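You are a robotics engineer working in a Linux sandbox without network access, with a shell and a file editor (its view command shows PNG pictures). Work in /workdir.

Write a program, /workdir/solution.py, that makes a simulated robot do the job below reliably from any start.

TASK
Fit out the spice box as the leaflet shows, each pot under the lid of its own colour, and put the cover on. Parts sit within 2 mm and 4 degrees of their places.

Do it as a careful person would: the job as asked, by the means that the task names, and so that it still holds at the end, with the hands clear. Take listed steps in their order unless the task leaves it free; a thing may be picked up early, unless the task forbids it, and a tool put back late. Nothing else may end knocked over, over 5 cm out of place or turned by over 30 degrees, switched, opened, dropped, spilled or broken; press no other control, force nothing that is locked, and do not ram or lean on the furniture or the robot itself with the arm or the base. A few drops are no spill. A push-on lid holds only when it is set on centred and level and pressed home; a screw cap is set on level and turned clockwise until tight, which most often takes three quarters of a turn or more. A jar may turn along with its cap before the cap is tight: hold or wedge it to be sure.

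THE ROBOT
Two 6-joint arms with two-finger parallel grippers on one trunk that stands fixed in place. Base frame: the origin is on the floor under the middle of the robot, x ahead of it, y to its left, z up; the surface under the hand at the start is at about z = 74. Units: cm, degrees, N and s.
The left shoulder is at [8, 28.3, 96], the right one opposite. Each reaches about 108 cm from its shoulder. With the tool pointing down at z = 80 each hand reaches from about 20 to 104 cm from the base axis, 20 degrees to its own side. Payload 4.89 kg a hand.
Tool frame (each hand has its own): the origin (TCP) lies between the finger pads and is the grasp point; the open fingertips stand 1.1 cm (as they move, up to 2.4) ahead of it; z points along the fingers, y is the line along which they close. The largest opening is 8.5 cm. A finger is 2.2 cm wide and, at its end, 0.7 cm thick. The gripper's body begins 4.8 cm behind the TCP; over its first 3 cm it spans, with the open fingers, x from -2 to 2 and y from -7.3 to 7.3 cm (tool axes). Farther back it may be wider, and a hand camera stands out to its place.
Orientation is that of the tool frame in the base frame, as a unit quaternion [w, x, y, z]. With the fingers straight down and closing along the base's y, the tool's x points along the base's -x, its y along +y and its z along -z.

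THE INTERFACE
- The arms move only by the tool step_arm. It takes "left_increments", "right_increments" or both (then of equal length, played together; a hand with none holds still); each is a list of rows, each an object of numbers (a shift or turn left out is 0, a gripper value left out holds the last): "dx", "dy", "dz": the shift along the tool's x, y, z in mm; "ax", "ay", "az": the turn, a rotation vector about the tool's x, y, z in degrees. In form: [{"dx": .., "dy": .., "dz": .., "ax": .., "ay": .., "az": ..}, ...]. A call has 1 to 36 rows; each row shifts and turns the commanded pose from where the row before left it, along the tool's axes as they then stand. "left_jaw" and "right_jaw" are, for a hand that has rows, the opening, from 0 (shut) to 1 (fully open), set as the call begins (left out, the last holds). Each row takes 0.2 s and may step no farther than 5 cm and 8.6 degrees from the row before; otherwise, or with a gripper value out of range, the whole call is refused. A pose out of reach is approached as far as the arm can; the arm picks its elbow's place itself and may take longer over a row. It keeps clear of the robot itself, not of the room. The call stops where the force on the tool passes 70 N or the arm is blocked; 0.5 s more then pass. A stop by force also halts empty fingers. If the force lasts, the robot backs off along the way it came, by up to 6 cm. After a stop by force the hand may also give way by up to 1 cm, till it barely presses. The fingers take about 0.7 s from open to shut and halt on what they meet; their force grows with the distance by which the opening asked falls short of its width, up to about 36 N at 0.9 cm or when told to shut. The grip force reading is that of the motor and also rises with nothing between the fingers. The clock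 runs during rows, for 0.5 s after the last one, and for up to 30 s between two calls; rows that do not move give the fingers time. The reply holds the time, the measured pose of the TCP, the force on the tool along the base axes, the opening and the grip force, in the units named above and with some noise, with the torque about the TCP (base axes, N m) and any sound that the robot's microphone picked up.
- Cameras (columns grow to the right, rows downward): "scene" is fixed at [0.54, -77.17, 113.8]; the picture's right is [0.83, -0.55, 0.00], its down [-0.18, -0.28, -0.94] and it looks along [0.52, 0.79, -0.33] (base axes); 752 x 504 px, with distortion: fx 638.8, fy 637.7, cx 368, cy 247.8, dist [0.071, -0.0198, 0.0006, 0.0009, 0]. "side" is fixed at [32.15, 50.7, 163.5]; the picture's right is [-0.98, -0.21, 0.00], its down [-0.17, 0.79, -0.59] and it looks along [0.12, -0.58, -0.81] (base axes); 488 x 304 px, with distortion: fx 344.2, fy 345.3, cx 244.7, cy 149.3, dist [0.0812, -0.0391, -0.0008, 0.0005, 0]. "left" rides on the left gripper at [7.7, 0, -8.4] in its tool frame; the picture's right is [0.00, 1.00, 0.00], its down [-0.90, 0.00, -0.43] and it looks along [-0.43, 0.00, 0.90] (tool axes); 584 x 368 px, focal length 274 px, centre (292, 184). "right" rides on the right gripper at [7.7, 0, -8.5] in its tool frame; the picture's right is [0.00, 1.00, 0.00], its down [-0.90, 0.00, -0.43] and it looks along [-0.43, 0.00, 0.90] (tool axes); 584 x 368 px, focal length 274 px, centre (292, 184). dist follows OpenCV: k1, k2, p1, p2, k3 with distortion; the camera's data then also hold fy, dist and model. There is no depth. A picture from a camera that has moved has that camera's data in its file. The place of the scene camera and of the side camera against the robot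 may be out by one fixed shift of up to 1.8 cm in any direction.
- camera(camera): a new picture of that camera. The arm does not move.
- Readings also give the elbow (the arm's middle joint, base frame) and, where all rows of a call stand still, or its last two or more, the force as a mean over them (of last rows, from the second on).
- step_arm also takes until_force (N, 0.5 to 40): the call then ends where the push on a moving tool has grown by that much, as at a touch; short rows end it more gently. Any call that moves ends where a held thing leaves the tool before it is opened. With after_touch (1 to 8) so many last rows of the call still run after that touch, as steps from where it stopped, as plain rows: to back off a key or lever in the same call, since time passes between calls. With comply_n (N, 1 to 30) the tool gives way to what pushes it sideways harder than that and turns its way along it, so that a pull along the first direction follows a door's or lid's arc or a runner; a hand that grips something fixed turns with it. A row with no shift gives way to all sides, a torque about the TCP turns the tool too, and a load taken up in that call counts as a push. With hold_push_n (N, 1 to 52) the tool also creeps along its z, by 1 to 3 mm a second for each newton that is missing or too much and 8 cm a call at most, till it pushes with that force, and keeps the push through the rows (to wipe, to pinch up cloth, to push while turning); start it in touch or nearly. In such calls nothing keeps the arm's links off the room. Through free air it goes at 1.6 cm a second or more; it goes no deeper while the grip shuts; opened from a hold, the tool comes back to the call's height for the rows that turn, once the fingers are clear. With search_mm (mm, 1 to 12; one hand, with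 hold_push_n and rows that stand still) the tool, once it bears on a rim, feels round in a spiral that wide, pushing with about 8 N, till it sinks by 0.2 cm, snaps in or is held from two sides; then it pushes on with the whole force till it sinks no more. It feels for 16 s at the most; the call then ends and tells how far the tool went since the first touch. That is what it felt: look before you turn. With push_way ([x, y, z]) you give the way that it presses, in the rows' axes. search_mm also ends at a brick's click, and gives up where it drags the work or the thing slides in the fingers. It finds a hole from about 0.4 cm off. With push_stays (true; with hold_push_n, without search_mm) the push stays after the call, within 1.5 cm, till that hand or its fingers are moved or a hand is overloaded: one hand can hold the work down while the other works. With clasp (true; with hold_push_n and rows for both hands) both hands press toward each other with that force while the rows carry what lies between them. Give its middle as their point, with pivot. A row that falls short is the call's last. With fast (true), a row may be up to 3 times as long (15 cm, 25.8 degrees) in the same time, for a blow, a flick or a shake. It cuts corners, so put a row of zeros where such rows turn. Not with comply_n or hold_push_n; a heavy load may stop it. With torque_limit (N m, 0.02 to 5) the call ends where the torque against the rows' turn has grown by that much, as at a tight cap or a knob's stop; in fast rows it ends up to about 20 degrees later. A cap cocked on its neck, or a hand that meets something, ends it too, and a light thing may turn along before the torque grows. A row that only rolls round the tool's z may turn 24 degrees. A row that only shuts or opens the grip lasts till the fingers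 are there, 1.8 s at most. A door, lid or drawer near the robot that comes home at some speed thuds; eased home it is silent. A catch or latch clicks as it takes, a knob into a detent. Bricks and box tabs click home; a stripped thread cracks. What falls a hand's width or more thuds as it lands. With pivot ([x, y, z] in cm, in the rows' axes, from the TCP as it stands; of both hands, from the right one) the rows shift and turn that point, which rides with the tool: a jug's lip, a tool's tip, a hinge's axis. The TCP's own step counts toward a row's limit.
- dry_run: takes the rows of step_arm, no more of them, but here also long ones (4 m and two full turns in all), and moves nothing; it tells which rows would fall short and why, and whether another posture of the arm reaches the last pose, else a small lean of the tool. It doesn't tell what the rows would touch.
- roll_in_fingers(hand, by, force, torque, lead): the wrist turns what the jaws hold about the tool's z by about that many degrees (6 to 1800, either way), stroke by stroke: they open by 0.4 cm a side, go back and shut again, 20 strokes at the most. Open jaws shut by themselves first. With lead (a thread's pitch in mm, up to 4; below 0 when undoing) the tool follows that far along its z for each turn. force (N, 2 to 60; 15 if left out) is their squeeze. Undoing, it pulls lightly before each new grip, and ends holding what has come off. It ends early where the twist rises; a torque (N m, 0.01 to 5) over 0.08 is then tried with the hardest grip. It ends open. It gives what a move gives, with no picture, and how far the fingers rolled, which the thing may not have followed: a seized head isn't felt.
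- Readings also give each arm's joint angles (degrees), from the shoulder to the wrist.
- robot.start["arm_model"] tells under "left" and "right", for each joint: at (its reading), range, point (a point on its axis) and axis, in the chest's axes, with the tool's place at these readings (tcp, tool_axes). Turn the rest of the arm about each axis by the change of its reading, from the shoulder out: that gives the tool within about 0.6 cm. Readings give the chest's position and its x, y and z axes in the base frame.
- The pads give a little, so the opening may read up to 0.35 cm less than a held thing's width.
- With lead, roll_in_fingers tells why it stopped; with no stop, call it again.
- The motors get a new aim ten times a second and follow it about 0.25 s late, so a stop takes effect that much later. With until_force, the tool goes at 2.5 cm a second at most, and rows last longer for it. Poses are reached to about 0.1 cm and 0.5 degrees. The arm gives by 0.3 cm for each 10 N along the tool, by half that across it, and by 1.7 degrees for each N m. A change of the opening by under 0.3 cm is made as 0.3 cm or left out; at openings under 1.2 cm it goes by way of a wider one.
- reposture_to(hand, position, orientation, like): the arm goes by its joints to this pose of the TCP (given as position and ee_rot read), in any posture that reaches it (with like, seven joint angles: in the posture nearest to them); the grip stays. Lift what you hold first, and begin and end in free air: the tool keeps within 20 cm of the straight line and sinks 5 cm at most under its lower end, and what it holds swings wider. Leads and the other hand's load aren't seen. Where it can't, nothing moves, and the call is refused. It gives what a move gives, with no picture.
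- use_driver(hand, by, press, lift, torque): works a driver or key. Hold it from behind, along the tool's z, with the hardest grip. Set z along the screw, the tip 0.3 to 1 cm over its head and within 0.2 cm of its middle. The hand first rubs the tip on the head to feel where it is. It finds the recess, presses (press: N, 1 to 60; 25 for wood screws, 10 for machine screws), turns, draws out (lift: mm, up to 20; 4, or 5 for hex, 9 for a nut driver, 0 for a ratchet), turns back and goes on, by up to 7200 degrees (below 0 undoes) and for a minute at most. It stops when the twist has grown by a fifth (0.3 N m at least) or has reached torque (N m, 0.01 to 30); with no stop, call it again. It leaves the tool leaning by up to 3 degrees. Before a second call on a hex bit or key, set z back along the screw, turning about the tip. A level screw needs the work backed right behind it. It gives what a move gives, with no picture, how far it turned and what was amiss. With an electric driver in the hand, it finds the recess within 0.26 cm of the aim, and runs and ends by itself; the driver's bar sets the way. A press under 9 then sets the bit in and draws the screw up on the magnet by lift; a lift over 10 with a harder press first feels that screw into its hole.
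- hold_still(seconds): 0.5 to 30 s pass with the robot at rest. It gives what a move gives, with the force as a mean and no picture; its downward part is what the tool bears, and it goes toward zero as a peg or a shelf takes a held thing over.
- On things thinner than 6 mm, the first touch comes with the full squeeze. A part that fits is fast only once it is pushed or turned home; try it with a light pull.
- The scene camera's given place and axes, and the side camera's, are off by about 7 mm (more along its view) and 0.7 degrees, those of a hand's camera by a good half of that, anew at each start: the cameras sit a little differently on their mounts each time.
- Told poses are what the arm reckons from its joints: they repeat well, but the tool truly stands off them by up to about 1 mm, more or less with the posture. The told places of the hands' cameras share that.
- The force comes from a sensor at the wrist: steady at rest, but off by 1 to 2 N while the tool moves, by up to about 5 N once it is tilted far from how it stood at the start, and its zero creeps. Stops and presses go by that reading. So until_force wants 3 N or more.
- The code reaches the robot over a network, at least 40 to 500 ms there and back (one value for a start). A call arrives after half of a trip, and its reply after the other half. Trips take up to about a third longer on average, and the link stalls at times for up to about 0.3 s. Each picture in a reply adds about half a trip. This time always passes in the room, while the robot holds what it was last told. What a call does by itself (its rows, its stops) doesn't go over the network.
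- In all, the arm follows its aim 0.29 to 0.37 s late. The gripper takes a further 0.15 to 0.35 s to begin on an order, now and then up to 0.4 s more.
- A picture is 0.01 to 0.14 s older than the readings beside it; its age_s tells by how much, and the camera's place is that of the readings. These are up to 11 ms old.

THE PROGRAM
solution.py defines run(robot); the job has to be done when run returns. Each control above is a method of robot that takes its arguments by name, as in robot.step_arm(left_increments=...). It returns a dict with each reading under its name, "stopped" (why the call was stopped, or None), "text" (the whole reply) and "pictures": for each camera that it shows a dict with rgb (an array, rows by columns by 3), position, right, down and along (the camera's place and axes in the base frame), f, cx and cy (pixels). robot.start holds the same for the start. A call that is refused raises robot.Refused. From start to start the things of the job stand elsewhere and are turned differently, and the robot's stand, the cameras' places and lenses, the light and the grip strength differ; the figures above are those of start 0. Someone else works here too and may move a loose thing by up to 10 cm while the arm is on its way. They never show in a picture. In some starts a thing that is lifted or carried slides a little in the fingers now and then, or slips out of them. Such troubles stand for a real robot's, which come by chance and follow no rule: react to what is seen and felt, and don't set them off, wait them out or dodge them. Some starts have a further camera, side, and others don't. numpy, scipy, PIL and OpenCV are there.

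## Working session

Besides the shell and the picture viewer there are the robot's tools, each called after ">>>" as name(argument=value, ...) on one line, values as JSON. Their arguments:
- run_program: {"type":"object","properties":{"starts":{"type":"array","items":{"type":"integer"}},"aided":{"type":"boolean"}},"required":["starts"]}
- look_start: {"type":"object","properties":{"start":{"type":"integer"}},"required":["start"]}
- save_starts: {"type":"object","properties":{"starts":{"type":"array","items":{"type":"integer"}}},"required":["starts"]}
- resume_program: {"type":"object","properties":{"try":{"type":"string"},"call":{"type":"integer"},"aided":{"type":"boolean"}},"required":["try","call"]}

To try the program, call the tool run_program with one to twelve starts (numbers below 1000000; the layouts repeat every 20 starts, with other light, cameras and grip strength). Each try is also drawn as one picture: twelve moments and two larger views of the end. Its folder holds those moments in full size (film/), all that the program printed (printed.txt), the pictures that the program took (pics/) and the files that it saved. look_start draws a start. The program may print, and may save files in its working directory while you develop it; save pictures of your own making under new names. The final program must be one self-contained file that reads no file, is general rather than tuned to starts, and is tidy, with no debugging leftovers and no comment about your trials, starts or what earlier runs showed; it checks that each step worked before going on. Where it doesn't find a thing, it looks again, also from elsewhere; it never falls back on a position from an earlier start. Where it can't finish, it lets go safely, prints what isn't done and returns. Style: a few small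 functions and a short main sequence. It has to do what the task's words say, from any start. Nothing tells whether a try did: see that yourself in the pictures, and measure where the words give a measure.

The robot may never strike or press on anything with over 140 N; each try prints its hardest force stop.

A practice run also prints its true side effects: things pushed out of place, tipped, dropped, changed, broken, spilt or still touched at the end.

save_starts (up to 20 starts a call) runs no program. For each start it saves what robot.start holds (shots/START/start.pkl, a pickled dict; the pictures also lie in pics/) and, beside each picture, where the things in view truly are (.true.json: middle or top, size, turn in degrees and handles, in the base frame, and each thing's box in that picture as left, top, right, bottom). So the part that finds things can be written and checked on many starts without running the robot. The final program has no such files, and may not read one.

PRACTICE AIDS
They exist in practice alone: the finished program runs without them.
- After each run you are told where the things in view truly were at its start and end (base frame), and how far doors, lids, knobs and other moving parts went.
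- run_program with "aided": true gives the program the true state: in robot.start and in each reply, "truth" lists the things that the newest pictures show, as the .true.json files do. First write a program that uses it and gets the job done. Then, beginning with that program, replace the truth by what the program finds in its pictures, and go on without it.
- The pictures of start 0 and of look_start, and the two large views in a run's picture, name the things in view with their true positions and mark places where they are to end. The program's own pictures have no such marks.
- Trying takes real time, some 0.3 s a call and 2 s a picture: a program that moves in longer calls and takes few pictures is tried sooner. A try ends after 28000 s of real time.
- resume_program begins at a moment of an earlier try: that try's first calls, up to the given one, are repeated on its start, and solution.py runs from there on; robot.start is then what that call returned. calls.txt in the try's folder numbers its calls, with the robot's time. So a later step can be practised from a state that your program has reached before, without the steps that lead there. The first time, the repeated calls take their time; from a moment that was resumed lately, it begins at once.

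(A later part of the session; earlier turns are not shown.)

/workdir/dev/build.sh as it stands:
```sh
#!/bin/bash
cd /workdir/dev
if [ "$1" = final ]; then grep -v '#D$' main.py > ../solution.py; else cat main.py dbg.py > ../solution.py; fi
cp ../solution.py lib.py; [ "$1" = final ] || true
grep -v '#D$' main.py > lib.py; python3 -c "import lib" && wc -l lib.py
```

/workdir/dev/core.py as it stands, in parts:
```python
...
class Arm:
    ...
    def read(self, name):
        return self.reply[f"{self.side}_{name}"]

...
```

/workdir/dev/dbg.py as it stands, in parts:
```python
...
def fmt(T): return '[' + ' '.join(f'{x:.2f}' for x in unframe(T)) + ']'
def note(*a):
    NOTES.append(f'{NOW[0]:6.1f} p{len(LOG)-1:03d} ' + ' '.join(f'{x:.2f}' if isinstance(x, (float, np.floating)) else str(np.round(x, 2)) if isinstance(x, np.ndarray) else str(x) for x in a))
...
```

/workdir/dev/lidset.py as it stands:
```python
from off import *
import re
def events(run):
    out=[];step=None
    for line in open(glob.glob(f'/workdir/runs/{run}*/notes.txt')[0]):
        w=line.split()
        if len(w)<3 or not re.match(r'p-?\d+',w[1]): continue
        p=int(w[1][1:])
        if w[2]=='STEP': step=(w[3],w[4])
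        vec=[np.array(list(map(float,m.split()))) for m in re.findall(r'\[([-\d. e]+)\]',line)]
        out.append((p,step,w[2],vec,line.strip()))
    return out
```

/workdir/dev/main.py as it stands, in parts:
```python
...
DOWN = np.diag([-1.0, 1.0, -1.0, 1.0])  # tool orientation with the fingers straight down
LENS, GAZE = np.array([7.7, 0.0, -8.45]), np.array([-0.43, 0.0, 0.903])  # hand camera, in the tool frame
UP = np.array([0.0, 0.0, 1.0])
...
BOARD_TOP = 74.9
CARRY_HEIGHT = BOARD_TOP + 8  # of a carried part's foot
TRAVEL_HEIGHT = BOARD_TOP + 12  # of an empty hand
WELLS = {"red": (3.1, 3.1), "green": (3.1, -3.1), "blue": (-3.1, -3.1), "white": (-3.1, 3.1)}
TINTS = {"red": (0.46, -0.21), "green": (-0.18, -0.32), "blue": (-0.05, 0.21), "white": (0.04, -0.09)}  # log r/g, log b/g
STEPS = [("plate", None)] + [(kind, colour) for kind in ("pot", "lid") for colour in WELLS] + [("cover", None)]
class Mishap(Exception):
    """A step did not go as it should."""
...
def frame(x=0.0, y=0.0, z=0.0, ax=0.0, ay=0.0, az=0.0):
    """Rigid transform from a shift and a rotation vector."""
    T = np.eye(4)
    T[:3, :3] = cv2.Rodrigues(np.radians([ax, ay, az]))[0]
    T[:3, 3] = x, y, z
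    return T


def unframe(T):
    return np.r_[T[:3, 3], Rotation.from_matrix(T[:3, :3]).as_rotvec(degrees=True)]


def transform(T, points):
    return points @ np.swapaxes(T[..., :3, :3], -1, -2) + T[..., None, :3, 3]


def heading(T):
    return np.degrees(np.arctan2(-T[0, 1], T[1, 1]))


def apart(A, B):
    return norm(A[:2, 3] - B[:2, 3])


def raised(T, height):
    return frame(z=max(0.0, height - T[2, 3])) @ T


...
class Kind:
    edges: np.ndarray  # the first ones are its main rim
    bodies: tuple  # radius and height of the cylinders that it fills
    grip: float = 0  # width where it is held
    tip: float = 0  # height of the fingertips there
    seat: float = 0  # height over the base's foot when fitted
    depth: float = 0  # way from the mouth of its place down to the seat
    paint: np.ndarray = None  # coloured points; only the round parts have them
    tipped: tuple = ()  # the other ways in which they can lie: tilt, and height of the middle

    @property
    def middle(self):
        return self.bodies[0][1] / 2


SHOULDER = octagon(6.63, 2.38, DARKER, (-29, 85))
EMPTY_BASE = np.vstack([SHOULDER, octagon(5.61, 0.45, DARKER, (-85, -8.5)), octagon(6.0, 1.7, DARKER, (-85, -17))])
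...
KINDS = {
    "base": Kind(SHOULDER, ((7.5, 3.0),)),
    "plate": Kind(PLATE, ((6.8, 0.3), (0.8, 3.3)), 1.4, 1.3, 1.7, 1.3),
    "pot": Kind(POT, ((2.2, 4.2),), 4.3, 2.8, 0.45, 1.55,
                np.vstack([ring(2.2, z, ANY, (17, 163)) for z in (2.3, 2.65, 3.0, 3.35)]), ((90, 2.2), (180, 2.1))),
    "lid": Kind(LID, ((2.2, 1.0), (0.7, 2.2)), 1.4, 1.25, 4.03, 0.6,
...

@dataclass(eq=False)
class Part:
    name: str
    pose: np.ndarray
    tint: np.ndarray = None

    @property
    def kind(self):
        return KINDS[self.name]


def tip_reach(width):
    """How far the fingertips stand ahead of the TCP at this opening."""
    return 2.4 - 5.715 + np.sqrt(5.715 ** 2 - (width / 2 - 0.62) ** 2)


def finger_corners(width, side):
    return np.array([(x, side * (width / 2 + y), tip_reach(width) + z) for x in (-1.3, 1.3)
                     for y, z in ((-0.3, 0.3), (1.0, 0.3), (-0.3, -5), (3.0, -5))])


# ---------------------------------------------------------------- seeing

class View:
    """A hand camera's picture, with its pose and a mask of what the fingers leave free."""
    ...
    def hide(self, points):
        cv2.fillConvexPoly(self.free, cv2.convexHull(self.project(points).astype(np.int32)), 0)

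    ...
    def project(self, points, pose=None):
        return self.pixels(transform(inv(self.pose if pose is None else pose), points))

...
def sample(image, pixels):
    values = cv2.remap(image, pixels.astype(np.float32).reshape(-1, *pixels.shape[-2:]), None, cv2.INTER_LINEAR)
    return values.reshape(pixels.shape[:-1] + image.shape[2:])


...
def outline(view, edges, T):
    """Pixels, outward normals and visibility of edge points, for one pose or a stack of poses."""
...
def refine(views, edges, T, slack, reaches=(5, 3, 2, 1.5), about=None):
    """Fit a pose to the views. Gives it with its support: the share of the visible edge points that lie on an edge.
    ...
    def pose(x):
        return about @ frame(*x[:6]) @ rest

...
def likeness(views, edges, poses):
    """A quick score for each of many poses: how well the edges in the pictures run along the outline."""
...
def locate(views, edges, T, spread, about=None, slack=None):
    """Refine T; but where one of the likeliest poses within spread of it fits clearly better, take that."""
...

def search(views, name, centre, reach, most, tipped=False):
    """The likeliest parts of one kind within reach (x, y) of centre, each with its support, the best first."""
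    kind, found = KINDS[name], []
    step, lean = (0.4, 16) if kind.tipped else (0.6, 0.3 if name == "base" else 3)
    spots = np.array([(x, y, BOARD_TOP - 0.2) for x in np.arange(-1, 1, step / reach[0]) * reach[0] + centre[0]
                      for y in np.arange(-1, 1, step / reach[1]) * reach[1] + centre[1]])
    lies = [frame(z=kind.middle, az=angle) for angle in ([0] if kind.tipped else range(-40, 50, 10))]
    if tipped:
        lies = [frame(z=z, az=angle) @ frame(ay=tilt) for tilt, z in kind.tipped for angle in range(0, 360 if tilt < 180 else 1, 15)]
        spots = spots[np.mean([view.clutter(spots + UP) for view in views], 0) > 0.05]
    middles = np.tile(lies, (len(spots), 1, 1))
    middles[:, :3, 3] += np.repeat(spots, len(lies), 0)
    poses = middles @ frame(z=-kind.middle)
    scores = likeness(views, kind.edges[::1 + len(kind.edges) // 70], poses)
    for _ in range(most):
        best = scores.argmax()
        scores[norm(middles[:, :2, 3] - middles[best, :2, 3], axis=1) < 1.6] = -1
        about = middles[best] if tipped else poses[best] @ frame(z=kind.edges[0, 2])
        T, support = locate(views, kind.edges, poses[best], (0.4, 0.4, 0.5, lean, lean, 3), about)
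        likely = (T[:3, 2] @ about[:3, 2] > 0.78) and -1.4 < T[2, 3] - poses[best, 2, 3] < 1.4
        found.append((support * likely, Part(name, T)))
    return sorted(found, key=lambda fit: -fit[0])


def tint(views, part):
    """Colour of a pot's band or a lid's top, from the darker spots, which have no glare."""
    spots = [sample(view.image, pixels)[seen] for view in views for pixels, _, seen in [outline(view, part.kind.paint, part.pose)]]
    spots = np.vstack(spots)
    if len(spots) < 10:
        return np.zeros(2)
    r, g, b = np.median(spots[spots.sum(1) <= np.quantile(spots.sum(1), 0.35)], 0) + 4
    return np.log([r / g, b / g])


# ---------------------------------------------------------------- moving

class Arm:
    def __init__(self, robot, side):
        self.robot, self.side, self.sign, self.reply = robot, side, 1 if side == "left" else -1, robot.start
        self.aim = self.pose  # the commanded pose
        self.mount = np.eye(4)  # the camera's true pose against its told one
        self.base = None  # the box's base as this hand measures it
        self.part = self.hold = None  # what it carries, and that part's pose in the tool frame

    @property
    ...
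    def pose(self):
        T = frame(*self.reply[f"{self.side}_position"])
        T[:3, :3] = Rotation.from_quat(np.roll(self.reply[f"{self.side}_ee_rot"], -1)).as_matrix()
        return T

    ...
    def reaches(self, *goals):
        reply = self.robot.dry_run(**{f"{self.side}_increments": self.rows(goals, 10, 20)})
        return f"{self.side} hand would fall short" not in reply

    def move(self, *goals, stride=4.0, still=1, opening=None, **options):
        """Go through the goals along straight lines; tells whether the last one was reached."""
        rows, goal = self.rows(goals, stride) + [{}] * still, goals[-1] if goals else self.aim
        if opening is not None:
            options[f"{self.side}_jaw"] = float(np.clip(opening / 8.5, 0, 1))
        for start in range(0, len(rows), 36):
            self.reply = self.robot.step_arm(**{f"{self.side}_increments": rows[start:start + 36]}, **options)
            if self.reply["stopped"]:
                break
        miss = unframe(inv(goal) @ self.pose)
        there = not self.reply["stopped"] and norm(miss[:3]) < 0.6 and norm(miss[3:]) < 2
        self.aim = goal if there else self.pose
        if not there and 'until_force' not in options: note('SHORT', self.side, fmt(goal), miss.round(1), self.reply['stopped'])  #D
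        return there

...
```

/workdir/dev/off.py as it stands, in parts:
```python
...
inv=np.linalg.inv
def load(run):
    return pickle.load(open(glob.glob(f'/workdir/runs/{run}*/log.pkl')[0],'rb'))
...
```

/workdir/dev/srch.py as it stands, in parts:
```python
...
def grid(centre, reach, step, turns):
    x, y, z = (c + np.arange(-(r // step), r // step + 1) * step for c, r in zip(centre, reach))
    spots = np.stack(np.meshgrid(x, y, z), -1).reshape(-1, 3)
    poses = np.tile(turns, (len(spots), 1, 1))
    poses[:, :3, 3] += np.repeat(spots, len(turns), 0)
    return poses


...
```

>>> resume_program(try="011_start24", call=23)

```text
start 24: the program ran to its end; ended at 96 s after 8 calls; force stops 0; side effects: none; picture: runs/012_start24/film.png
truly, at the start (base frame, cm): well plate middle [53.8, 36.4, 76.5], turned 88.0 degrees; red spice pot middle [61.4, -7.2, 77.0], turned 113.0 degrees; red pot lid middle [40.5, 7.7, 76.0], turned -135.0 degrees; green spice pot middle [61.6, 16.6, 77.0], turned -45.0 degrees; green pot lid middle [36.0, -25.7, 76.0], turned -164.0 degrees; blue spice pot middle [48.2, 17.4, 77.0], turned 68.0 degrees; blue pot lid middle [42.0, -1.1, 76.0], turned -93.0 degrees; white spice pot middle [54.0, -8.7, 77.0], turned -163.0 degrees; white pot lid middle [53.3, 24.9, 76.0], turned -58.0 degrees; spice box cover middle [66.2, -26.2, 78.3], turned -20.0 degrees; spice box base middle [53.5, 5.0, 76.4], turned -90.0 degrees; blue felt board middle [51.5, 5.0, 74.4], turned -90.0 degrees; brass paperweight middle [52.0, 67.5, 74.8], turned 100.0 degrees; red pill case middle [43.0, 67.5, 74.9], turned 90.0 degrees; green trinket case middle [62.0, 71.0, 74.8], turned -96.0 degrees; spice box leaflet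 middle [82.0, 16.9, 87.3], turned -81.0 degrees
truly, at the end (base frame, cm): well plate middle [53.8, 36.4, 76.5], turned 88.0 degrees; red spice pot middle [61.4, -7.2, 77.0], turned 113.0 degrees; red pot lid middle [40.5, 5.0, 76.0], turned -145.0 degrees; green spice pot middle [61.6, 16.6, 77.0], turned -45.0 degrees; green pot lid middle [35.9, -22.7, 76.0], turned -171.0 degrees; blue spice pot middle [48.2, 17.4, 77.0], turned 68.0 degrees; blue pot lid middle [41.3, 1.2, 76.4], turned -91.0 degrees; white spice pot middle [54.0, -8.7, 77.0], turned -163.0 degrees; white pot lid middle [53.3, 24.9, 76.0], turned -58.0 degrees; spice box cover middle [66.2, -26.3, 78.3], turned -20.0 degrees; red pill case middle [43.0, 67.5, 74.9], turned 90.0 degrees; brass paperweight middle [52.0, 67.5, 74.8], turned 100.0 degrees; brown mailer right inner wall middle [48.0, 75.3, 74.1], turned to 0.0 degrees (shut 90.0, open 0.0); green trinket case middle [62.0, 71.0, 74.8], turned -96.0 degrees; brown mailer right wall top middle [48.0, 78.5, 74.1], turned to 0.0 degrees (shut 90.0, open 0.0); brown mailer right outer wall middle [48.0, 81.7, 74.1], turned to -0.0 degrees (shut 90.0, open 0.0)
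truly, parts that move: brown mailer right inner wall turns from 90 (shut) to 0 (open) degrees: 0 at the start, 0 to 0 on the way, 0 at the end; brown mailer right wall top turns from 90 (shut) to 0 (open) degrees: 0 at the start, 0 to 0 on the way, 0 at the end; brown mailer right outer wall turns from 90 (shut) to 0 (open) degrees: -0 at the start, -0 to -0 on the way, -0 at the end
start [41.77 -4.06 84.07 -70.09 -70.23 -68.43] 76.1 [0.5, 54.4, 0.0, 137.8, 204.9, 1.3, 102.7] ["right joints allow a turn about the tool's z of: [80.0, -330.0]"]
{'stopped': None, 'text': "right hand would fall short: row 3 (row 3: the arm can't take that pose from this posture; short by 0.6 cm and 19.0 degrees; another posture of the arm reaches the last pose)", 'right hand would fall short': "row 3 (row 3: the arm can't take that pose from this posture; short by 0.6 cm and 19.0 degrees; another posture of the arm reaches the last pose)", 'pictures': {}}
up [41.76 -3.98 96.13 -70.32 -70.73 -68.09] 78.9 [0.7, 26.3, 0.0, 142.9, 176.7, 1.8, 97.6] ["right hand out of reach, approached as far as the arm can: row 4 (row 4: the arm can't take that pose from this posture; short by 0.2 cm and 7.0 degrees)", "right joints allow a turn about the tool's z of: [100.0, -280.0]"]
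wait [41.76 -3.98 96.13 -70.40 -70.82 -68.04] 80.7 [0.7, 26.3, 0.0, 142.9, 176.7, 1.9, 97.6] ["right joints allow a turn about the tool's z of: [80.0, -290.0]"]
reposture [41.99 -10.02 100.02 0.18 -180.00 -0.00] 83.9 [25.4, -0.4, 0.0, 111.7, 111.4, 90.0, 25.3] []
far [90.94 -29.06 104.95 0.00 179.54 0.00] 87.9 [-0.3, 65.6, 0.0, 1.1, 67.1, 90.0, -0.3] ['right hand out of reach, approached as far as the arm can: row 14 (row 14: joint 3 at its end (1 is at the shoulder); short by 3.2 cm and 0.0 degrees)', "right joints allow a turn about the tool's z of: [170.0, -170.0]"]
wait [90.93 -29.05 104.94 0.00 179.54 -0.18] 89.7 [-0.3, 65.6, 0.0, 1.1, 67.1, 90.0, -0.3] ["right joints allow a turn about the tool's z of: [170.0, -170.0]"]
back [85.90 -29.09 104.92 0.00 179.54 -0.18] 91.6 [-0.3, 46.1, 0.0, 38.6, 85.1, 90.1, -0.3] ["right joints allow a turn about the tool's z of: [170.0, -170.0]"]
park [44.92 -51.82 105.02 0.00 179.89 0.18] 95.5 [-33.7, -14.4, 0.0, 116.1, 101.7, 89.8, -33.7] ["right joints allow a turn about the tool's z of: [200.0, -140.0]"]
```

```bash
cd /workdir/dev; python3 - <<'E'
s=open('main.py').read()

# ---- Part
a=s.index('@dataclass(eq=False)'); b=s.index('def tip_reach(')
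s=s[:a]+'''@dataclass(eq=False)
class Part:
    name: str
    pose: np.ndarray
    support: float = 0
    tint: np.ndarray = None

    @property
    def kind(self):
        return KINDS[self.name]

    @property
    def middle(self):
        return self.pose @ frame(z=self.kind.middle)

    @property
    def upright(self):
        return self.pose[2, 2] > 0.6

    def overlaps(self, other):
        return apart(self.middle, other.middle) < 0.75 * (self.kind.radius + other.kind.radius)


'''+s[b:]
s=s.replace('''    @property
    def middle(self):
        return self.bodies[0][1] / 2
''','''    def __post_init__(self):
        self.radius, self.middle = self.bodies[0][0], self.bodies[0][1] / 2
''')

# ---- search
a=s.index('def search('); b=s.index('def tint(')
s=s[:a]+'''def grid(centre, reach, step, level=0.0):
    """Spots at a level over the board, within reach (x, y) of centre."""
    xs, ys = (np.arange(c - r, c + r, step) for c, r in zip(centre, reach))
    return np.array([(x, y, BOARD_TOP - 0.2 + level) for x in xs for y in ys])


def search(views, name, spots, most, tipped=False):
    """The likeliest parts of one kind that lie on any of the spots, the best first."""
    kind, found = KINDS[name], []
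    lean = 16 if kind.tipped else 0.3 if name == "base" else 3
    lies = [frame(z=kind.middle, az=angle) for angle in ([0] if kind.tipped else range(-40, 50, 10))]
    if tipped:
        lies = [frame(z=z, az=angle) @ frame(ay=tilt) for tilt, z in kind.tipped for angle in range(0, 360 if tilt < 180 else 1, 15)]
    middles = np.tile(lies, (len(spots), 1, 1))
    middles[:, :3, 3] += np.repeat(spots, len(lies), 0)
    poses = middles @ frame(z=-kind.middle)
    scores = likeness(views, kind.edges[::1 + len(kind.edges) // 70], poses)
    for _ in range(most):
        best = scores.argmax()
        scores[norm(middles[:, :3, 3] - middles[best, :3, 3], axis=1) < 1.6] = -1
        about = middles[best] if tipped else poses[best] @ frame(z=kind.edges[0, 2])
        near = sorted(views, key=lambda view: norm(view.project(about[None, :3, 3]) / view.centre - 1))[:6]
        T, support = locate(near, kind.edges, poses[best], (0.4, 0.4, 0.5, lean, lean, 3), about)
        likely = T[:3, 2] @ about[:3, 2] > 0.78 and abs(T[2, 3] - poses[best, 2, 3] - 0.2) < 1.4
        found.append(Part(name, T, support * likely, tint(near, kind, T)))
    return sorted(found, key=lambda part: -part.support)


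'''+s[b:]
a=s.index('def tint('); b=s.index('# ---------------------------------------------------------------- moving')
s=s[:a]+'''def tint(views, kind, T):
    """Colour of a pot's band or a lid's top, from the darker spots, which have no glare."""
    if kind.paint is None:
        return np.zeros(2)
    spots = np.vstack([sample(view.image, pixels)[seen] for view in views for pixels, _, seen in [outline(view, kind.paint, T)]])
    if len(spots) < 10:
        return np.zeros(2)
    r, g, b = np.median(spots[spots.sum(1) <= np.quantile(spots.sum(1), 0.35)], 0) + 4
    return np.log([r / g, b / g])


'''+s[b:]

# ---- moving and job
a=s.index('    def move(self');
s=s[:a]+'''    def near(self, goal):
        miss = unframe(inv(goal) @ self.pose)
        return norm(miss[:3]) < 0.5 and norm(miss[3:]) < 1.5

    def move(self, *goals, stride=4.0, still=1, opening=None, **options):
        """Go through the goals along straight lines; tells whether the last one was reached."""
        rows, goal = self.rows(goals, stride) + [{}] * still, goals[-1] if goals else self.aim
        if opening is not None:
            options[f"{self.side}_jaw"] = float(np.clip(opening / 8.5, 0, 1))
        for start in range(0, len(rows), 36):
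            self.reply = self.robot.step_arm(**{f"{self.side}_increments": rows[start:start + 36]}, **options)
            if self.reply["stopped"] or "out of reach" in self.reply["text"]:
                if 'until_force' not in options: note('SHORT', self.side, fmt(goal), fmt(self.pose), self.reply['text'].splitlines()[-2:])  #D
                self.aim = self.pose
                return False
        if not self.near(goal):
            note('LAG', fmt(inv(goal) @ self.pose))  #D
            self.reply = self.robot.hold_still(seconds=1)
        self.aim = goal
        return True

    def go(self, *goals, **options):
        if not self.move(*goals, **options):
            raise Mishap(f"the {self.side} hand was held up: {self.reply['stopped'] or 'out of reach'}")

    def over(self, goal):
        """Way to a goal that passes above all parts and does not wind the wrist the wrong way round."""
        start, end = raised(self.aim, TRAVEL_HEIGHT), raised(goal, TRAVEL_HEIGHT)
        unwound = [frame(*(start + end)[:3, 3] / 2) @ DOWN] if abs(heading(start) - heading(end)) > 160 else []
        return start, *unwound, end, goal

    def park(self):
        rest = frame(45, 52 * self.sign, 105) @ DOWN
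        if not self.near(rest) and not self.move(raised(self.aim, 95), rest):
            self.reply = self.robot.reposture_to(hand=self.side, position=rest[:3, 3].tolist(), orientation=[0, 0, 1, 0],
                                                 like=self.robot.start[f"{self.side}_joint angles"])
            self.aim = self.pose

    def look(self, viewpoint=None):
        if viewpoint is not None:
            self.move(*self.over(viewpoint), opening=8.5)
        return View(self.robot.camera(camera=self.side)["pictures"][self.side], self.mount, self.pose, self.width)

    def look_at(self, T, distance, yaw, pitch=0, farthest=np.inf):
        viewpoint = pointing(yaw, pitch)
        viewpoint[:3, 3] = T[:3, 3] + 2 * UP - viewpoint[:3, :3] @ (LENS + distance * GAZE)
        viewpoint[0, 3] = min(viewpoint[0, 3], farthest)
        return self.look(viewpoint)

    def carry(self, *poses, **options):
        self.go(*(T @ inv(self.hold) for T in poses), **options)

    def centre_on(self, T):
        """Take out the arm's own small miss, so that the carried part stands right over T."""
        for _ in range(4):
            miss = (T - self.pose @ self.hold)[:2, 3]
            if norm(miss) < 0.055:
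                break
            self.go(frame(*0.6 * miss) @ self.aim, still=0)
        note('  centred', _, miss.round(2))  #D

    def let_go(self):
        self.move(opening=self.width + 0.9, still=5)
        self.part = self.hold = None
        self.move(raised(frame(z=3) @ self.aim, TRAVEL_HEIGHT), stride=2)


def pointing(yaw, pitch):
    """Tool orientation, turned from straight down. A positive pitch raises the camera's side."""
    return frame(az=yaw) @ frame(ay=pitch) @ DOWN


def hand_points(width):
    """Points on the outside of fingers, gripper body, wrist and camera, in the tool frame."""
    tip = tip_reach(width)
    fingers = [(x, side * (width / 2 + y), tip - z) for x in (-1.1, 0, 1.1) for side in (-1, 1) for y, z in ((0.8, 0), (1.5, 3))]
    slabs = (2, 7.3, -4.8), (4, 7.3, -9), (5.5, 5.5, -14), (6, 6, -18), (6, 6, -22), (6, 6, -30)
    body = [(i * x, j * y, z) for x, y, z in slabs for i in (-1, 0, 1) for j in (-1, 0, 1)]
    return np.array(fingers + body + [(10, y, -7) for y in (-4, 0, 4)])


def gaps(points, parts):
    """Least distance of the points from each of the bodies of the parts."""
    return [np.maximum(norm(local[:, :2], axis=1) - radius, abs(local[:, 2] - height / 2) - height / 2).min()
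            for part in parts for local in [transform(inv(part.pose), points)] for radius, height in part.kind.bodies]


def upright_grasps(part):
    """Tool poses that hold a standing part by its knob or its wall, each with how awkward it is."""
    for yaw in range(-90, 91, 15):
        for pitch in (0, -10, 10, -20, 20):
            tips = frame(z=part.kind.tip + 1.1 * abs(np.sin(np.radians(pitch)))) @ pointing(yaw - heading(part.pose), pitch)
            yield 0.001 * abs(yaw) + 0.03 * abs(pitch), part.pose @ tips @ frame(z=-tip_reach(part.kind.grip))


def tipped_grasps(part):
    """Tool poses across a part that has tipped over; awkward ones are those that can't stand it up in one go."""
    x, y, z = part.pose[:3, 2]
    for way in (1, -1):
        yaw, tilt = np.degrees([np.arctan2(way * y, way * x), way * np.arccos(z)])
        for pitch in range(PITCH_RANGE[0], PITCH_RANGE[1], 10):
            left_over = abs(pitch - tilt - np.clip(pitch - tilt, *PITCH_RANGE))
            tool = frame(*part.middle[:3, 3]) @ pointing(yaw, pitch) @ frame(z=0.8 - tip_reach(2 * part.kind.radius))
            yield 0.03 * left_over + 0.01 * abs(pitch) + 0.003 * abs(yaw), tool


# ---------------------------------------------------------------- the job

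class Job:
    def __init__(self, robot):
        self.right, self.left = self.arms = Arm(robot, "right"), Arm(robot, "left")
        self.arm = self.right  # the one at work; the other is parked
        self.board = None  # middle of the felt board
        self.base, self.loose, self.fitted = None, [], {}
        self.surveys = 0

    def use(self, arm):
        (self.left if arm is self.right else self.right).park()
        self.arm = arm
        return arm

    def calibrate(self, arm):
        """Find the empty base, and from several views of it how the camera sits on the hand."""
        for x, y in ((55, 8), (45, -5), (65, 15), (55, 8)):
            arm.mount = np.eye(4)
            overview = self.use(arm).look(frame(x, y * arm.sign, 113, ay=10) @ DOWN)
            rough = search([overview], "base", grid((63, 0), (28, 24), 0.6), 6)[0]
            note('overview', fmt(rough.pose), rough.support)  #D
            if rough.support < 0.6:
                continue
            views = [arm.look_at(rough.pose, 28, 0, 10)]
            base = search(views, "base", grid(rough.pose[:2, 3], (5, 5), 0.6), 4)[0].pose
            views[0].pose = frame(z=BOARD_TOP - base[2, 3]) @ views[0].pose
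            base = frame(*base[:2, 3], BOARD_TOP, az=heading(base))
            for distance, yaw, pitch in ((19, 0, 10), (20, 0, -15), (22, 40, -5), (22, 80, -5), (22, -80, -5)):
                arm.mount = inv(views[0].told) @ views[0].pose
                views.append(arm.look_at(base, distance, yaw * arm.sign, pitch))
                base, support = refine(views, EMPTY_BASE, base, (1, 1, 0.3, 0.3, 0.3, 5) + (0.5,) * 6, (8, 6, 4, 3, 2, 1.5))
            note('calibrated', fmt(base), support, fmt(inv(views[0].told) @ views[0].pose))  #D
            if support > 0.72:
                arm.mount, arm.base, self.base = inv(views[0].told) @ views[0].pose, base, Part("base", base)
                self.board = base[:2, 3] - (2, 0)
                return
        raise Mishap("the box's base was not found")

    def survey(self):
        """Look over the board, each time from other places, and list the loose parts."""
        swing = (0, 25, -25)[self.surveys % 3]
        self.surveys += 1
        stands = (-11, 10, 0), (6, 10, 0), (6, 32, 0), (-11, 32, 0), (-6, 22, 65), (-6, 22, -65)
        views = [self.use(arm).look(frame(*self.board + (x, y * arm.sign), 96.5) @ pointing(yaw + swing, 0))
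                 for arm in self.arms for x, y, yaw in stands]
        self.list_parts(views)

    def list_parts(self, views):
        base = search(views, "base", grid(self.base.pose[:2, 3], (13, 13), 0.6), 3)[0]
        if base.support > 0.55 and apart(base.pose, self.base.pose) > 0.4:
            self.base = base
        spots, found = grid(self.board, (22, 52), 0.4), []
        for name, step, most in (("plate", 0.6, 5), ("cover", 0.6, 5), ("pot", 0.4, 14), ("lid", 0.4, 22)):
            if self.to_do(name):
                found += [part for part in search(views, name, grid(self.board, (22, 52), step), most) if not part.overlaps(self.base)]
        self.sort_out(found)
        sure = [part for part in self.loose if part.support > 0.55]
        for name in {name for name, _ in STEPS if sum(part.name == name for part in sure) < len(self.to_do(name))}:
            found += self.strays(views, name, sure)
        self.sort_out(found)
        for part in self.loose: note(' found', part.name, fmt(part.pose), part.support, part.tint, '' if part.upright else 'TIPPED')  #D

    def strays(self, views, name, known):
        """Parts of one kind that lie in the box or have tipped over."""
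        found = []
        if name == self.next_step()[0]:
            spots = np.vstack([grid(self.base.pose[:2, 3], (7, 7), 0.4, level) for level in (KINDS[name].seat, 2.2, 4.8)])
            found += [part for part in search(views, name, spots, 8)
                      if not any(part.overlaps(other) for other in self.fitted.values() if other.name == name)]
        if KINDS[name].tipped:
            spots = grid(self.board, (20, 52), 0.5)
            for part in (self.base, *known):
                spots = spots[norm(spots[:, :2] - part.middle[:2, 3], axis=1) > part.kind.radius + 1]
            clutter = np.max([view.clutter(spots + UP) for view in views], 0)
            found += search(views, name, spots[clutter > np.quantile(clutter, 0.8)], 6, tipped=True)
        return found

    def sort_out(self, found):
        """Keep the best-supported finds that leave each other room, as many of each kind as are still wanted."""
        self.loose = []
        for part in sorted(found, key=lambda part: -part.support):
            wanted = len(self.to_do(part.name)) - sum(other.name == part.name for other in self.loose)
            if part.support > 0.38 and wanted and not any(part.overlaps(other) for other in self.loose):
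                self.loose.append(part)

    def next_step(self):
        return next((step for step in STEPS if step not in self.fitted), None)

    def to_do(self, name):
        return [colour for other, colour in STEPS if other == name and (name, colour) not in self.fitted]

    def choose(self, name, colour):
        """The loose part of this kind and colour, if there is one."""
        parts, colours = [part for part in self.loose if part.name == name], self.to_do(name)
        if not parts or colour is None:
            return next(iter(parts), None)
        cost = np.array([[norm(part.tint - TINTS[c]) ** 2 for part in parts] for c in colours])
        return {colours[i]: parts[j] for i, j in zip(*linear_sum_assignment(cost))}.get(colour)

    def inspect(self, arm, part):
        """Measure a part from two sides, close by."""
        kind, swing = part.kind, (0, 20, -20)[self.surveys % 3]
        foot = part.pose if part.upright else frame(z=-2) @ part.middle
        views = [arm.look_at(foot, 19, yaw + swing, farthest=self.board[0] + 16) for yaw in (-60, 60)]
        guesses = [part.pose] if part.upright else [part.pose, part.middle @ frame(z=kind.middle, ay=180)]
        T, support = max((locate(views, kind.edges, T, (0.3, 0.3, 0.3, 6, 6, 3), T @ frame(z=kind.edges[0, 2])) for T in guesses),
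                         key=lambda fit: fit[1])
        note(' inspect', fmt(T), support, 'moved', fmt(inv(part.pose) @ T))  #D
        if support < 0.45:
            raise Mishap(f"the {part.name} is not where it was")
        part.pose = T
        if not part.overlaps(self.base):
            part.tint = tint(views, kind, T)

    def sits(self, part, colour):
        """Whether the part lies in its place, and down on its seat all round."""
        seat = self.base.pose @ frame(*WELLS.get(colour, (0, 0)), part.kind.seat)
        rim = part.kind.edges[:40 if colour else 64, :3]
        moved = transform(inv(seat) @ part.pose, rim)
        rise = moved[:, 2] - rim[:, 2]
        if apart(seat, part.pose) < 3: note(' sits', moved[:, :2].mean(0), rise.min(), rise.max())  #D
        return norm(moved[:, :2].mean(0)) < 0.25 and -0.6 < rise.max() < 0.6 * part.kind.depth

    def others(self, part):
        return [other for other in (self.base, *self.loose, *self.fitted.values()) if other is not part]

    def best_way(self, arm, part, width, choices, approach):
        """Of (cost, tool pose) choices, the way to the reachable one that keeps best clear of all else."""
        def total(choice):
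            points = transform(choice[1], hand_points(width + 2.5))
            leaflet = (self.board[0] + 17.7 - points[:, 0]) * 0.89 + (points[:, 2] - 74) * 0.45
            room = np.array([points[:, 2].min() - 74, leaflet.min(), *gaps(points, self.others(part))])
            return choice[0] + (np.clip(1.2 - room, 0, None) ** 2).sum()

        for _, tool in sorted(choices, key=total)[:40]:
            way = *arm.over(approach(tool)), tool
            if arm.reaches(*way):
                note(' way', total((_, tool)), _, fmt(tool @ DOWN))  #D
                return way
            note(' unreachable', total((_, tool)), fmt(tool @ DOWN))  #D
        raise Mishap(f"the {part.name} is out of reach")

    def pick(self, arm, part):
        width, grasps = (part.kind.grip, upright_grasps) if part.upright else (2 * part.kind.radius - 0.2, tipped_grasps)
        *way, tool = self.best_way(arm, part, width, grasps(part), lambda tool: tool @ frame(z=-5))
        arm.go(*way, opening=width + 2.5)
        T, support = refine([arm.look()], part.kind.edges, part.pose, (0.2, 0.2, 0.03, 0.5, 0.5, 2))
        note(' pre', fmt(inv(part.pose) @ T), support)  #D
        if support < 0.35 or apart(T, part.pose) > 0.4:
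            raise Mishap(f"the {part.name} has been moved")
        part.pose = T
        arm.go(tool, stride=0.5, until_force=8)
        arm.move(opening=width - 0.5, still=6)
        note(' grip', arm.width, arm.reply[arm.side + '_gripper_force'], arm.reply[arm.side + '_wrist_force'])  #D
        if abs(arm.width - width) > 0.35:
            raise Mishap(f"the fingers missed the {part.name}")
        arm.part, arm.hold, arm.grip = part, inv(arm.pose) @ part.pose, arm.width
        arm.carry(raised(frame(z=3) @ part.pose, CARRY_HEIGHT), stride=1.5)

    def check_hold(self, arm):
        """Measure how the carried part sits in the fingers. Gives the view, with that part masked."""
        view, kind = arm.look(), arm.part.kind
        pads = arm.pose @ frame(z=tip_reach(kind.grip) - 0.6)
        T, support = locate([view], kind.edges, arm.pose @ arm.hold, (0.04, 0.06, 0.3, 1, 8, 4), pads, (0.02, 0.1, 0.1, 0.5, 2, 3))
        note(' hold', fmt(inv(pads) @ T @ inv(arm.pose @ arm.hold) @ pads), support, arm.width)  #D
        if support < 0.3 or not arm.holds:
            raise Mishap(f"the {arm.part.name} has slipped")
        arm.hold = inv(arm.pose) @ T
        view.hide(transform(T, np.vstack([kind.edges[:, :3] * (1.03, 1.03, level) for level in (0, 1)])))
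        return view

    def place_of(self, arm, colour):
        """Pose of the carried part in its seat, turned so that the fingers have room there."""
        x, y = WELLS.get(colour, (0, 0))
        turn = -heading(inv(arm.hold))
        turn = turn + 45 * np.sign(x * y) * (arm.part.name == "pot") if colour else 90 * round(turn / 90)
        return arm.base @ frame(x, y, arm.part.kind.seat, az=turn)

    def insert(self, arm, colour):
        """Lower the carried part gently into its place; where it catches, measure anew and try a little aside."""
        kind = arm.part.kind
        if apart(arm.base, self.base.pose) > 0.5:
            arm.base = self.base.pose
        for aside in ((0, 0), (0, 0), (0.15, 0), (-0.15, 0), (0, 0.15), (0, -0.15), (0.3, 0), (-0.3, 0)):
            stand = raised(self.place_of(arm, colour), CARRY_HEIGHT) @ inv(arm.hold)
            arm.go(raised(arm.aim, stand[2, 3]), frame(az=heading(stand)) @ frame(3.5) @ frame(az=-heading(stand)) @ stand, stride=3)
            base, support = locate([self.check_hold(arm)], SHOULDER, arm.base, (0.3, 0.3, 0.01, 0.01, 0.01, 2))
            note(' base', fmt(inv(arm.base) @ base), support)  #D
            if support < 0.55:
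                raise Mishap("the base is not where it was")
            arm.base = self.base.pose = base
            seat = frame(*aside) @ self.place_of(arm, colour)
            arm.carry(raised(seat, CARRY_HEIGHT), frame(z=kind.depth + 1.5) @ seat, stride=2)
            if arm.move(frame(z=-1.2) @ arm.aim, stride=0.25, until_force=5):
                arm.centre_on(seat)
                arm.move(frame(z=-kind.depth - 0.9) @ arm.aim, stride=0.1, until_force=5)
            note('  down', aside, fmt(inv(seat) @ arm.pose @ arm.hold), (arm.reply['stopped'] or '')[:70])  #D
            if (arm.pose @ arm.hold - seat)[2, 3] < 0.45 * kind.depth and arm.holds:
                arm.part.pose = seat
                return arm.let_go()
        raise Mishap(f"the {arm.part.name} does not go in")

    def set_down(self, arm):
        """Put the carried part on a free spot of the board, as upright as the hand can turn it."""
        part, (x, _, z) = arm.part, arm.hold[:3, 2]
        pitch, choices = np.clip(np.degrees(np.arctan2(x, -z)), *PITCH_RANGE), []
        for spot in grid(self.board + (0, 12 * arm.sign), np.subtract((13, 22), part.kind.radius), 2, 0.2):
            crowding = max(0, part.kind.radius + 4 - min(gaps(spot[None] + UP, self.others(part)))) ** 2
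            for yaw in (-90, 90) if abs(pitch) > 25 else (0,):
                tool = pointing(yaw, pitch)
                points = transform(tool @ arm.hold, part.kind.edges[:, :3] * (1, 1, 1 if part.kind.tipped else 0))
                tool[:3, 3] = spot - (*points[:, :2].mean(0), points[:, 2].min())
                choices.append((crowding + 0.02 * apart(tool, arm.pose), tool))
        *way, _ = self.best_way(arm, part, arm.width, choices, lambda tool: frame(z=2) @ tool)
        arm.go(*way, stride=2)
        arm.move(frame(z=-3) @ arm.aim, stride=0.2, until_force=4)

    def free_hands(self):
        for arm in self.arms:
            if arm.holds:
                self.set_down(arm)
            if arm.width < 8:
                arm.let_go()
            arm.park()

    def fit(self, name, colour):
        """Bring one part to its place, until it is seen to sit there. After a mishap, look over the board again."""
        for _ in range(12):
            try:
                note('STEP', name, colour)  #D
                part = self.choose(name, colour)
                if part is None:
                    raise Mishap(f"the {name} is not to be seen")
                if not part.overlaps(self.base):
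                    self.use(self.left if part.pose[1, 3] > self.board[1] else self.right)
                self.inspect(self.arm, part)
                if self.sits(part, colour):
                    self.loose.remove(part)
                    self.fitted[name, colour] = part
                    return
                if self.choose(name, colour) is part:
                    self.pick(self.arm, part)
                    if not part.upright:
                        raise Mishap(f"the {name} has to be stood up first")
                    self.insert(self.arm, colour)
            except Mishap as mishap:
                print(f"{mishap}; looking again")
                note('MISHAP', mishap)  #D
                self.free_hands()
                self.survey()
        raise Mishap(f"the {name} could not be fitted")


def run(robot):
    job = Job(robot)
    try:
        for arm in job.arms:
            job.calibrate(arm)
        job.survey()
        for name, colour in STEPS:
            job.fit(name, colour)
        print("The spice box is fitted out and covered.")
    except (Mishap, robot.Refused) as reason:
        left = [f"{colour or ''} {name}".strip() for name, colour in STEPS if (name, colour) not in job.fitted]
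        print(f"Stopped: {reason}. Not done: {', '.join(left)}.")
    job.free_hands()
'''
s=s.replace('''        self.part = self.hold = None  # what it carries, and that part's pose in the tool frame
''','''        self.part = self.hold = self.grip = None  # what it carries, that part's pose in the tool frame, the opening on it

    @property
    def holds(self):
        return self.part is not None and self.width > self.grip - 0.3
''')
s=s.replace('''WELLS = {''','''PITCH_RANGE = -35, 65  # how far the hand can lean close to the board, camera down and camera up
WELLS = {''',1)
open('main.py','w').write(s)
E
./build.sh; cat > tlist.py <<'E'
from lidset import *
import sys
def job_for(base, fitted=()):
    j=S.Job.__new__(S.Job); j.base=S.Part('base',base); j.board=base[:2,3]-(2,0); j.loose=[]; j.fitted={}
    for n,c in fitted: j.fitted[n,c]=S.Part(n,base@S.frame(*S.WELLS.get(c,(0,0)),S.KINDS[n].seat))
    return j
def test(run,i0,fitted=()):
    L=load(run); vs=[view(l) for l in L[i0:i0+12]]
    j=job_for(L[i0+11]['base'],fitted); t=time.time(); j.list_parts(vs)
    print(run,i0,'%.0fs'%(time.time()-t))
    for p in sorted(j.loose,key=lambda p:p.name): print('   ',p.name,'%.2f'%p.support,p.middle[:3,3].round(1),p.pose[:3,2].round(1),p.tint,[c for c in j.to_do(p.name) if j.choose(p.name,c) is p])
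if __name__=='__main__':
    test('008_start28',47,S.STEPS[:3]); test('010_start22',14); test('010_start26',14); test('008_start27',14)
E
python3 tlist.py
```

```text
727 lib.py
008_start28 47 43s
    cover 0.55 [ 58.7 -21.5  77.2] [0. 0. 1.] [0. 0.] [None]
    lid 0.72 [31.5 27.6 75.2] [-0.  0.  1.] [ 0.45 -0.25] ['red']
    lid 0.58 [ 31.4 -33.   75.4] [-0.1 -0.   1. ] [-0.15 -0.33] ['green']
    lid 0.55 [ 43.2 -36.5  75.4] [-0.1  0.   1. ] [-0.04  0.18] ['blue']
    lid 0.45 [31.3  8.5 76.5] [-0.1  0.7 -0.7] [0. 0.] ['white']
    pot 0.52 [61.5  4.7 77.1] [ 0. -0.  1.] [ 0.04 -0.09] ['white']
010_start22 14 39s
    cover 0.85 [ 65.8 -29.3  77. ] [ 0.1 -0.1  1. ] [0. 0.] [None]
    lid 0.82 [ 51.4 -18.   75.5] [-0. -0.  1.] [-0.11 -0.4 ] ['green']
    lid 0.70 [59.6 19.  75.3] [-0. -0.  1.] [ 0.56 -0.33] ['red']
    lid 0.67 [ 43.2 -32.8  75.1] [-0.  -0.4  0.9] [0.   0.11] ['blue']
    lid 0.64 [50.3 34.6 75.3] [0. 0. 1.] [ 0.13 -0.17] ['white']
    plate 0.91 [63.5 35.8 75. ] [0. 0. 1.] [0. 0.] [None]
    pot 0.82 [42.5 14.9 77.1] [-0. -0.  1.] [-0.03  0.23] ['blue']
    pot 0.72 [68.7  1.7 76.9] [0.4 0.  0.9] [-0.14 -0.45] ['green']
    pot 0.61 [ 58.2 -12.4  77.3] [-0.1 -1.   0. ] [ 0.04 -0.12] ['white']
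    pot 0.45 [40.2 -4.4 77.1] [0.1 1.  0. ] [ 0.19 -0.35] ['red']
010_start26 14 46s
    cover 0.87 [ 83.3 -36.2  77.2] [ 0.1 -0.1  1. ] [0. 0.] [None]
    lid 0.91 [ 57.5 -33.8  75.4] [-0.  0.  1.] [-0.01  0.15] ['blue']
    lid 0.88 [57.8 -2.7 75.4] [-0.  0.  1.] [ 0.37 -0.18] ['red']
    lid 0.81 [ 79.7 -16.2  75.4] [0. 0. 1.] [-0.13 -0.38] ['green']
    lid 0.53 [60.1 32.5 75.1] [0.  0.4 0.9] [ 0.07 -0.15] ['white']
    plate 0.99 [77.  24.7 75.1] [-0.  0.  1.] [0. 0.] [None]
    pot 0.90 [ 64.6 -36.7  77.1] [-0. -0.  1.] [ 0.51 -0.21] ['red']
    pot 0.89 [65.1 23.3 77. ] [0. 0. 1.] [-0.16 -0.28] ['green']
    pot 0.61 [82.3  9.3 77.2] [-0.  1.  0.] [ 0.05 -0.08] ['blue']
    pot 0.43 [ 56.8 -10.3  76.8] [ 0.  1. -0.] [ 0.11 -0.36] ['white']
008_start27 14 38s
    cover 0.73 [ 82.9 -33.   77.2] [ 0. -0.  1.] [0. 0.] [None]
    lid 0.76 [ 62.8 -35.3  75.3] [-0. -0.  1.] [-0.21 -0.26] ['green']
    lid 0.74 [ 60.2 -19.9  75.2] [-0.5 -0.   0.9] [-0.09  0.29] ['blue']
    lid 0.68 [82.9 11.6 75.3] [ 0. -0.  1.] [ 0.01 -0.04] ['white']
    lid 0.57 [91.9 16.6 75.3] [0.1 0.1 1. ] [ 0.43 -0.18] ['red']
    plate 0.93 [76.8 34.8 75. ] [-0.  0.  1.] [0. 0.] [None]
    pot 0.84 [92.  26.6 77. ] [ 0. -0.  1.] [-0.31 -0.18] ['green']
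    pot 0.79 [ 61.2 -28.   77. ] [ 0. -0.  1.] [ 0.51 -0.13] ['red']
    pot 0.67 [ 80.  -15.2  77.1] [ 0. -0.  1.] [-0.05  0.04] ['white']
    pot 0.62 [61.1 -5.  77.1] [0. 0. 1.] [-0.13  0.33] ['blue']
```

```bash
cd /workdir/dev; python3 - <<'E'
from tlist import *
L=load('008_start28'); vs=[view(l) for l in L[47:59]]
j=job_for(L[58]['base'],S.STEPS[:3])
def pr(ps):
    for p in ps: print('   ',p.name,'%.2f'%p.support,p.middle[:3,3].round(1),p.pose[:3,2].round(1),p.tint)
pr(S.search(vs,'lid',S.grid(j.board,(22,52),.4),22)[:8])
known=[]
pr(j.strays(vs,'pot',known))
for c,T in (('lid',S.frame(35.1,3.4,74.9)),('pot',S.frame(61.6,4.7,74.9)),('pot',S.frame(31,9.2,77.1,ax=90)@S.frame(z=-2.1))):
    E=S.KINDS[c].edges
    for i,v in enumerate(vs):
        px=v.project(T[None,:3,3])[0]
        if (abs(px/v.centre-1)<1).all():
            F,s=S.refine([v],E,T,(.2,.2,.1,1,1,1)); print(c,i,px.round(),'dist %.0f'%np.linalg.norm(v.pose[:3,3]-T[:3,3]),'%.2f'%s,S.outline(v,E,T)[2].sum(),(F-T)[:3,3])
E
```

```text
    lid 0.72 [31.5 27.6 75.2] [-0.  0.  1.] [ 0.45 -0.25]
    lid 0.58 [ 31.4 -33.   75.4] [-0.1 -0.   1. ] [-0.15 -0.33]
    lid 0.55 [ 43.2 -36.5  75.4] [-0.1  0.   1. ] [-0.04  0.18]
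    lid 0.37 [35.2  3.6 75.4] [-0. -0.  1.] [ 0.04 -0.12]
    lid 0.32 [45.5 -3.2 75.3] [-0. -0.  1.] [ 0.1 -0.4]
    lid 0.31 [51.9 -2.9 75.2] [0.3 0.1 1. ] [-0.01 -0.52]
    lid 0.29 [45.3 -2.3 75.6] [ 0.2 -0.   1. ] [ 0.1 -0.4]
    lid 0.29 [31.   9.  75.8] [ 0.2 -0.2  1. ] [ 0.29 -1.12]
    pot 0.25 [44.5 -3.8 76.9] [-0.1  0.   1. ] [ 0.14 -0.49]
    pot 0.22 [44.3 -5.3 81.7] [ 0.2 -0.   1. ] [-0.02 -0.42]
    pot 0.21 [44.7  2.1 77. ] [-0.2 -0.1  1. ] [ 0.11 -0.38]
    pot 0.19 [45.4  0.3 77.7] [ 0. -0.  1.] [ 0.12 -0.42]
    pot 0.50 [61.6  4.7 77. ] [-0.  -0.1 -1. ] [-0.   -0.15]
    pot 0.37 [31.4  9.6 76.9] [0. 1. 0.] [ 0.06 -0.18]
    pot 0.25 [34.9  2.9 76.9] [ 0.1  0.3 -0.9] [-0.06  0.12]
    pot 0.00 [ 30.7 -33.   75.4] [-0.3  0.1 -0.9] [-0.06  0.02]
    pot 0.00 [31.7 28.2 74.9] [ 0.1  0.7 -0.7] [-0.09  0.15]
    pot 0.00 [ 43.5 -36.9  74.2] [ 0.2 -0.2 -1. ] [-0.1   0.19]
lid 0 [396. 177.] dist 35 0.75 91 [0.14 0.12 0.03]
lid 1 [496.  28.] dist 36 0.78 86 [0.11 0.41 0.03]
lid 3 [534. 238.] dist 50 0.59 90 [0.44 0.23 0.1 ]
lid 4 [329. 297.] dist 45 0.51 90 [0.24 0.18 0.05]
lid 6 [234. 105.] dist 31 0.94 93 [-0.14  0.11 -0.05]
lid 9 [6. 3.] dist 40 0.67 22 [-0.33  0.15 -0.05]
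lid 11 [147. 198.] dist 38 0.75 91 [-0.12  0.19 -0.07]
pot 0 [309. 320.] dist 49 0.72 128 [ 0.3  -0.2   0.04]
pot 1 [364. 239.] dist 39 0.67 92 [0.3  0.02 0.03]
pot 2 [492. 288.] dist 53 0.00 9 [0. 0. 0.]
pot 3 [423. 354.] dist 60 0.12 5 [ 0.01 -0.05 -0.02]
pot 4 [156. 305.] dist 51 0.00 0 [0. 0. 0.]
pot 6 [181. 281.] dist 45 0.00 0 [0. 0. 0.]
pot 7 [218. 184.] dist 34 0.85 113 [-0.02  0.02 -0.02]
pot 8 [ 19. 106.] dist 42 0.64 45 [-0.15  0.09 -0.03]
pot 9 [ 14. 229.] dist 51 0.76 39 [-0.19 -0.08 -0.03]
pot 11 [294. 309.] dist 46 0.75 127 [-0.04 -0.07 -0.01]
pot 0 [483. 182.] dist 37 0.64 127 [0.31 0.07 0.19]
pot 4 [355. 344.] dist 51 0.56 118 [0.39 0.07 0.24]
pot 6 [320. 104.] dist 28 0.87 65 [ 0.01  0.07 -0.16]
pot 10 [400.  16.] dist 29 0.67 22 [-0.06 -0.    0.02]
pot 11 [152. 137.] dist 32 0.77 75 [-0.04  0.06 -0.15]
```

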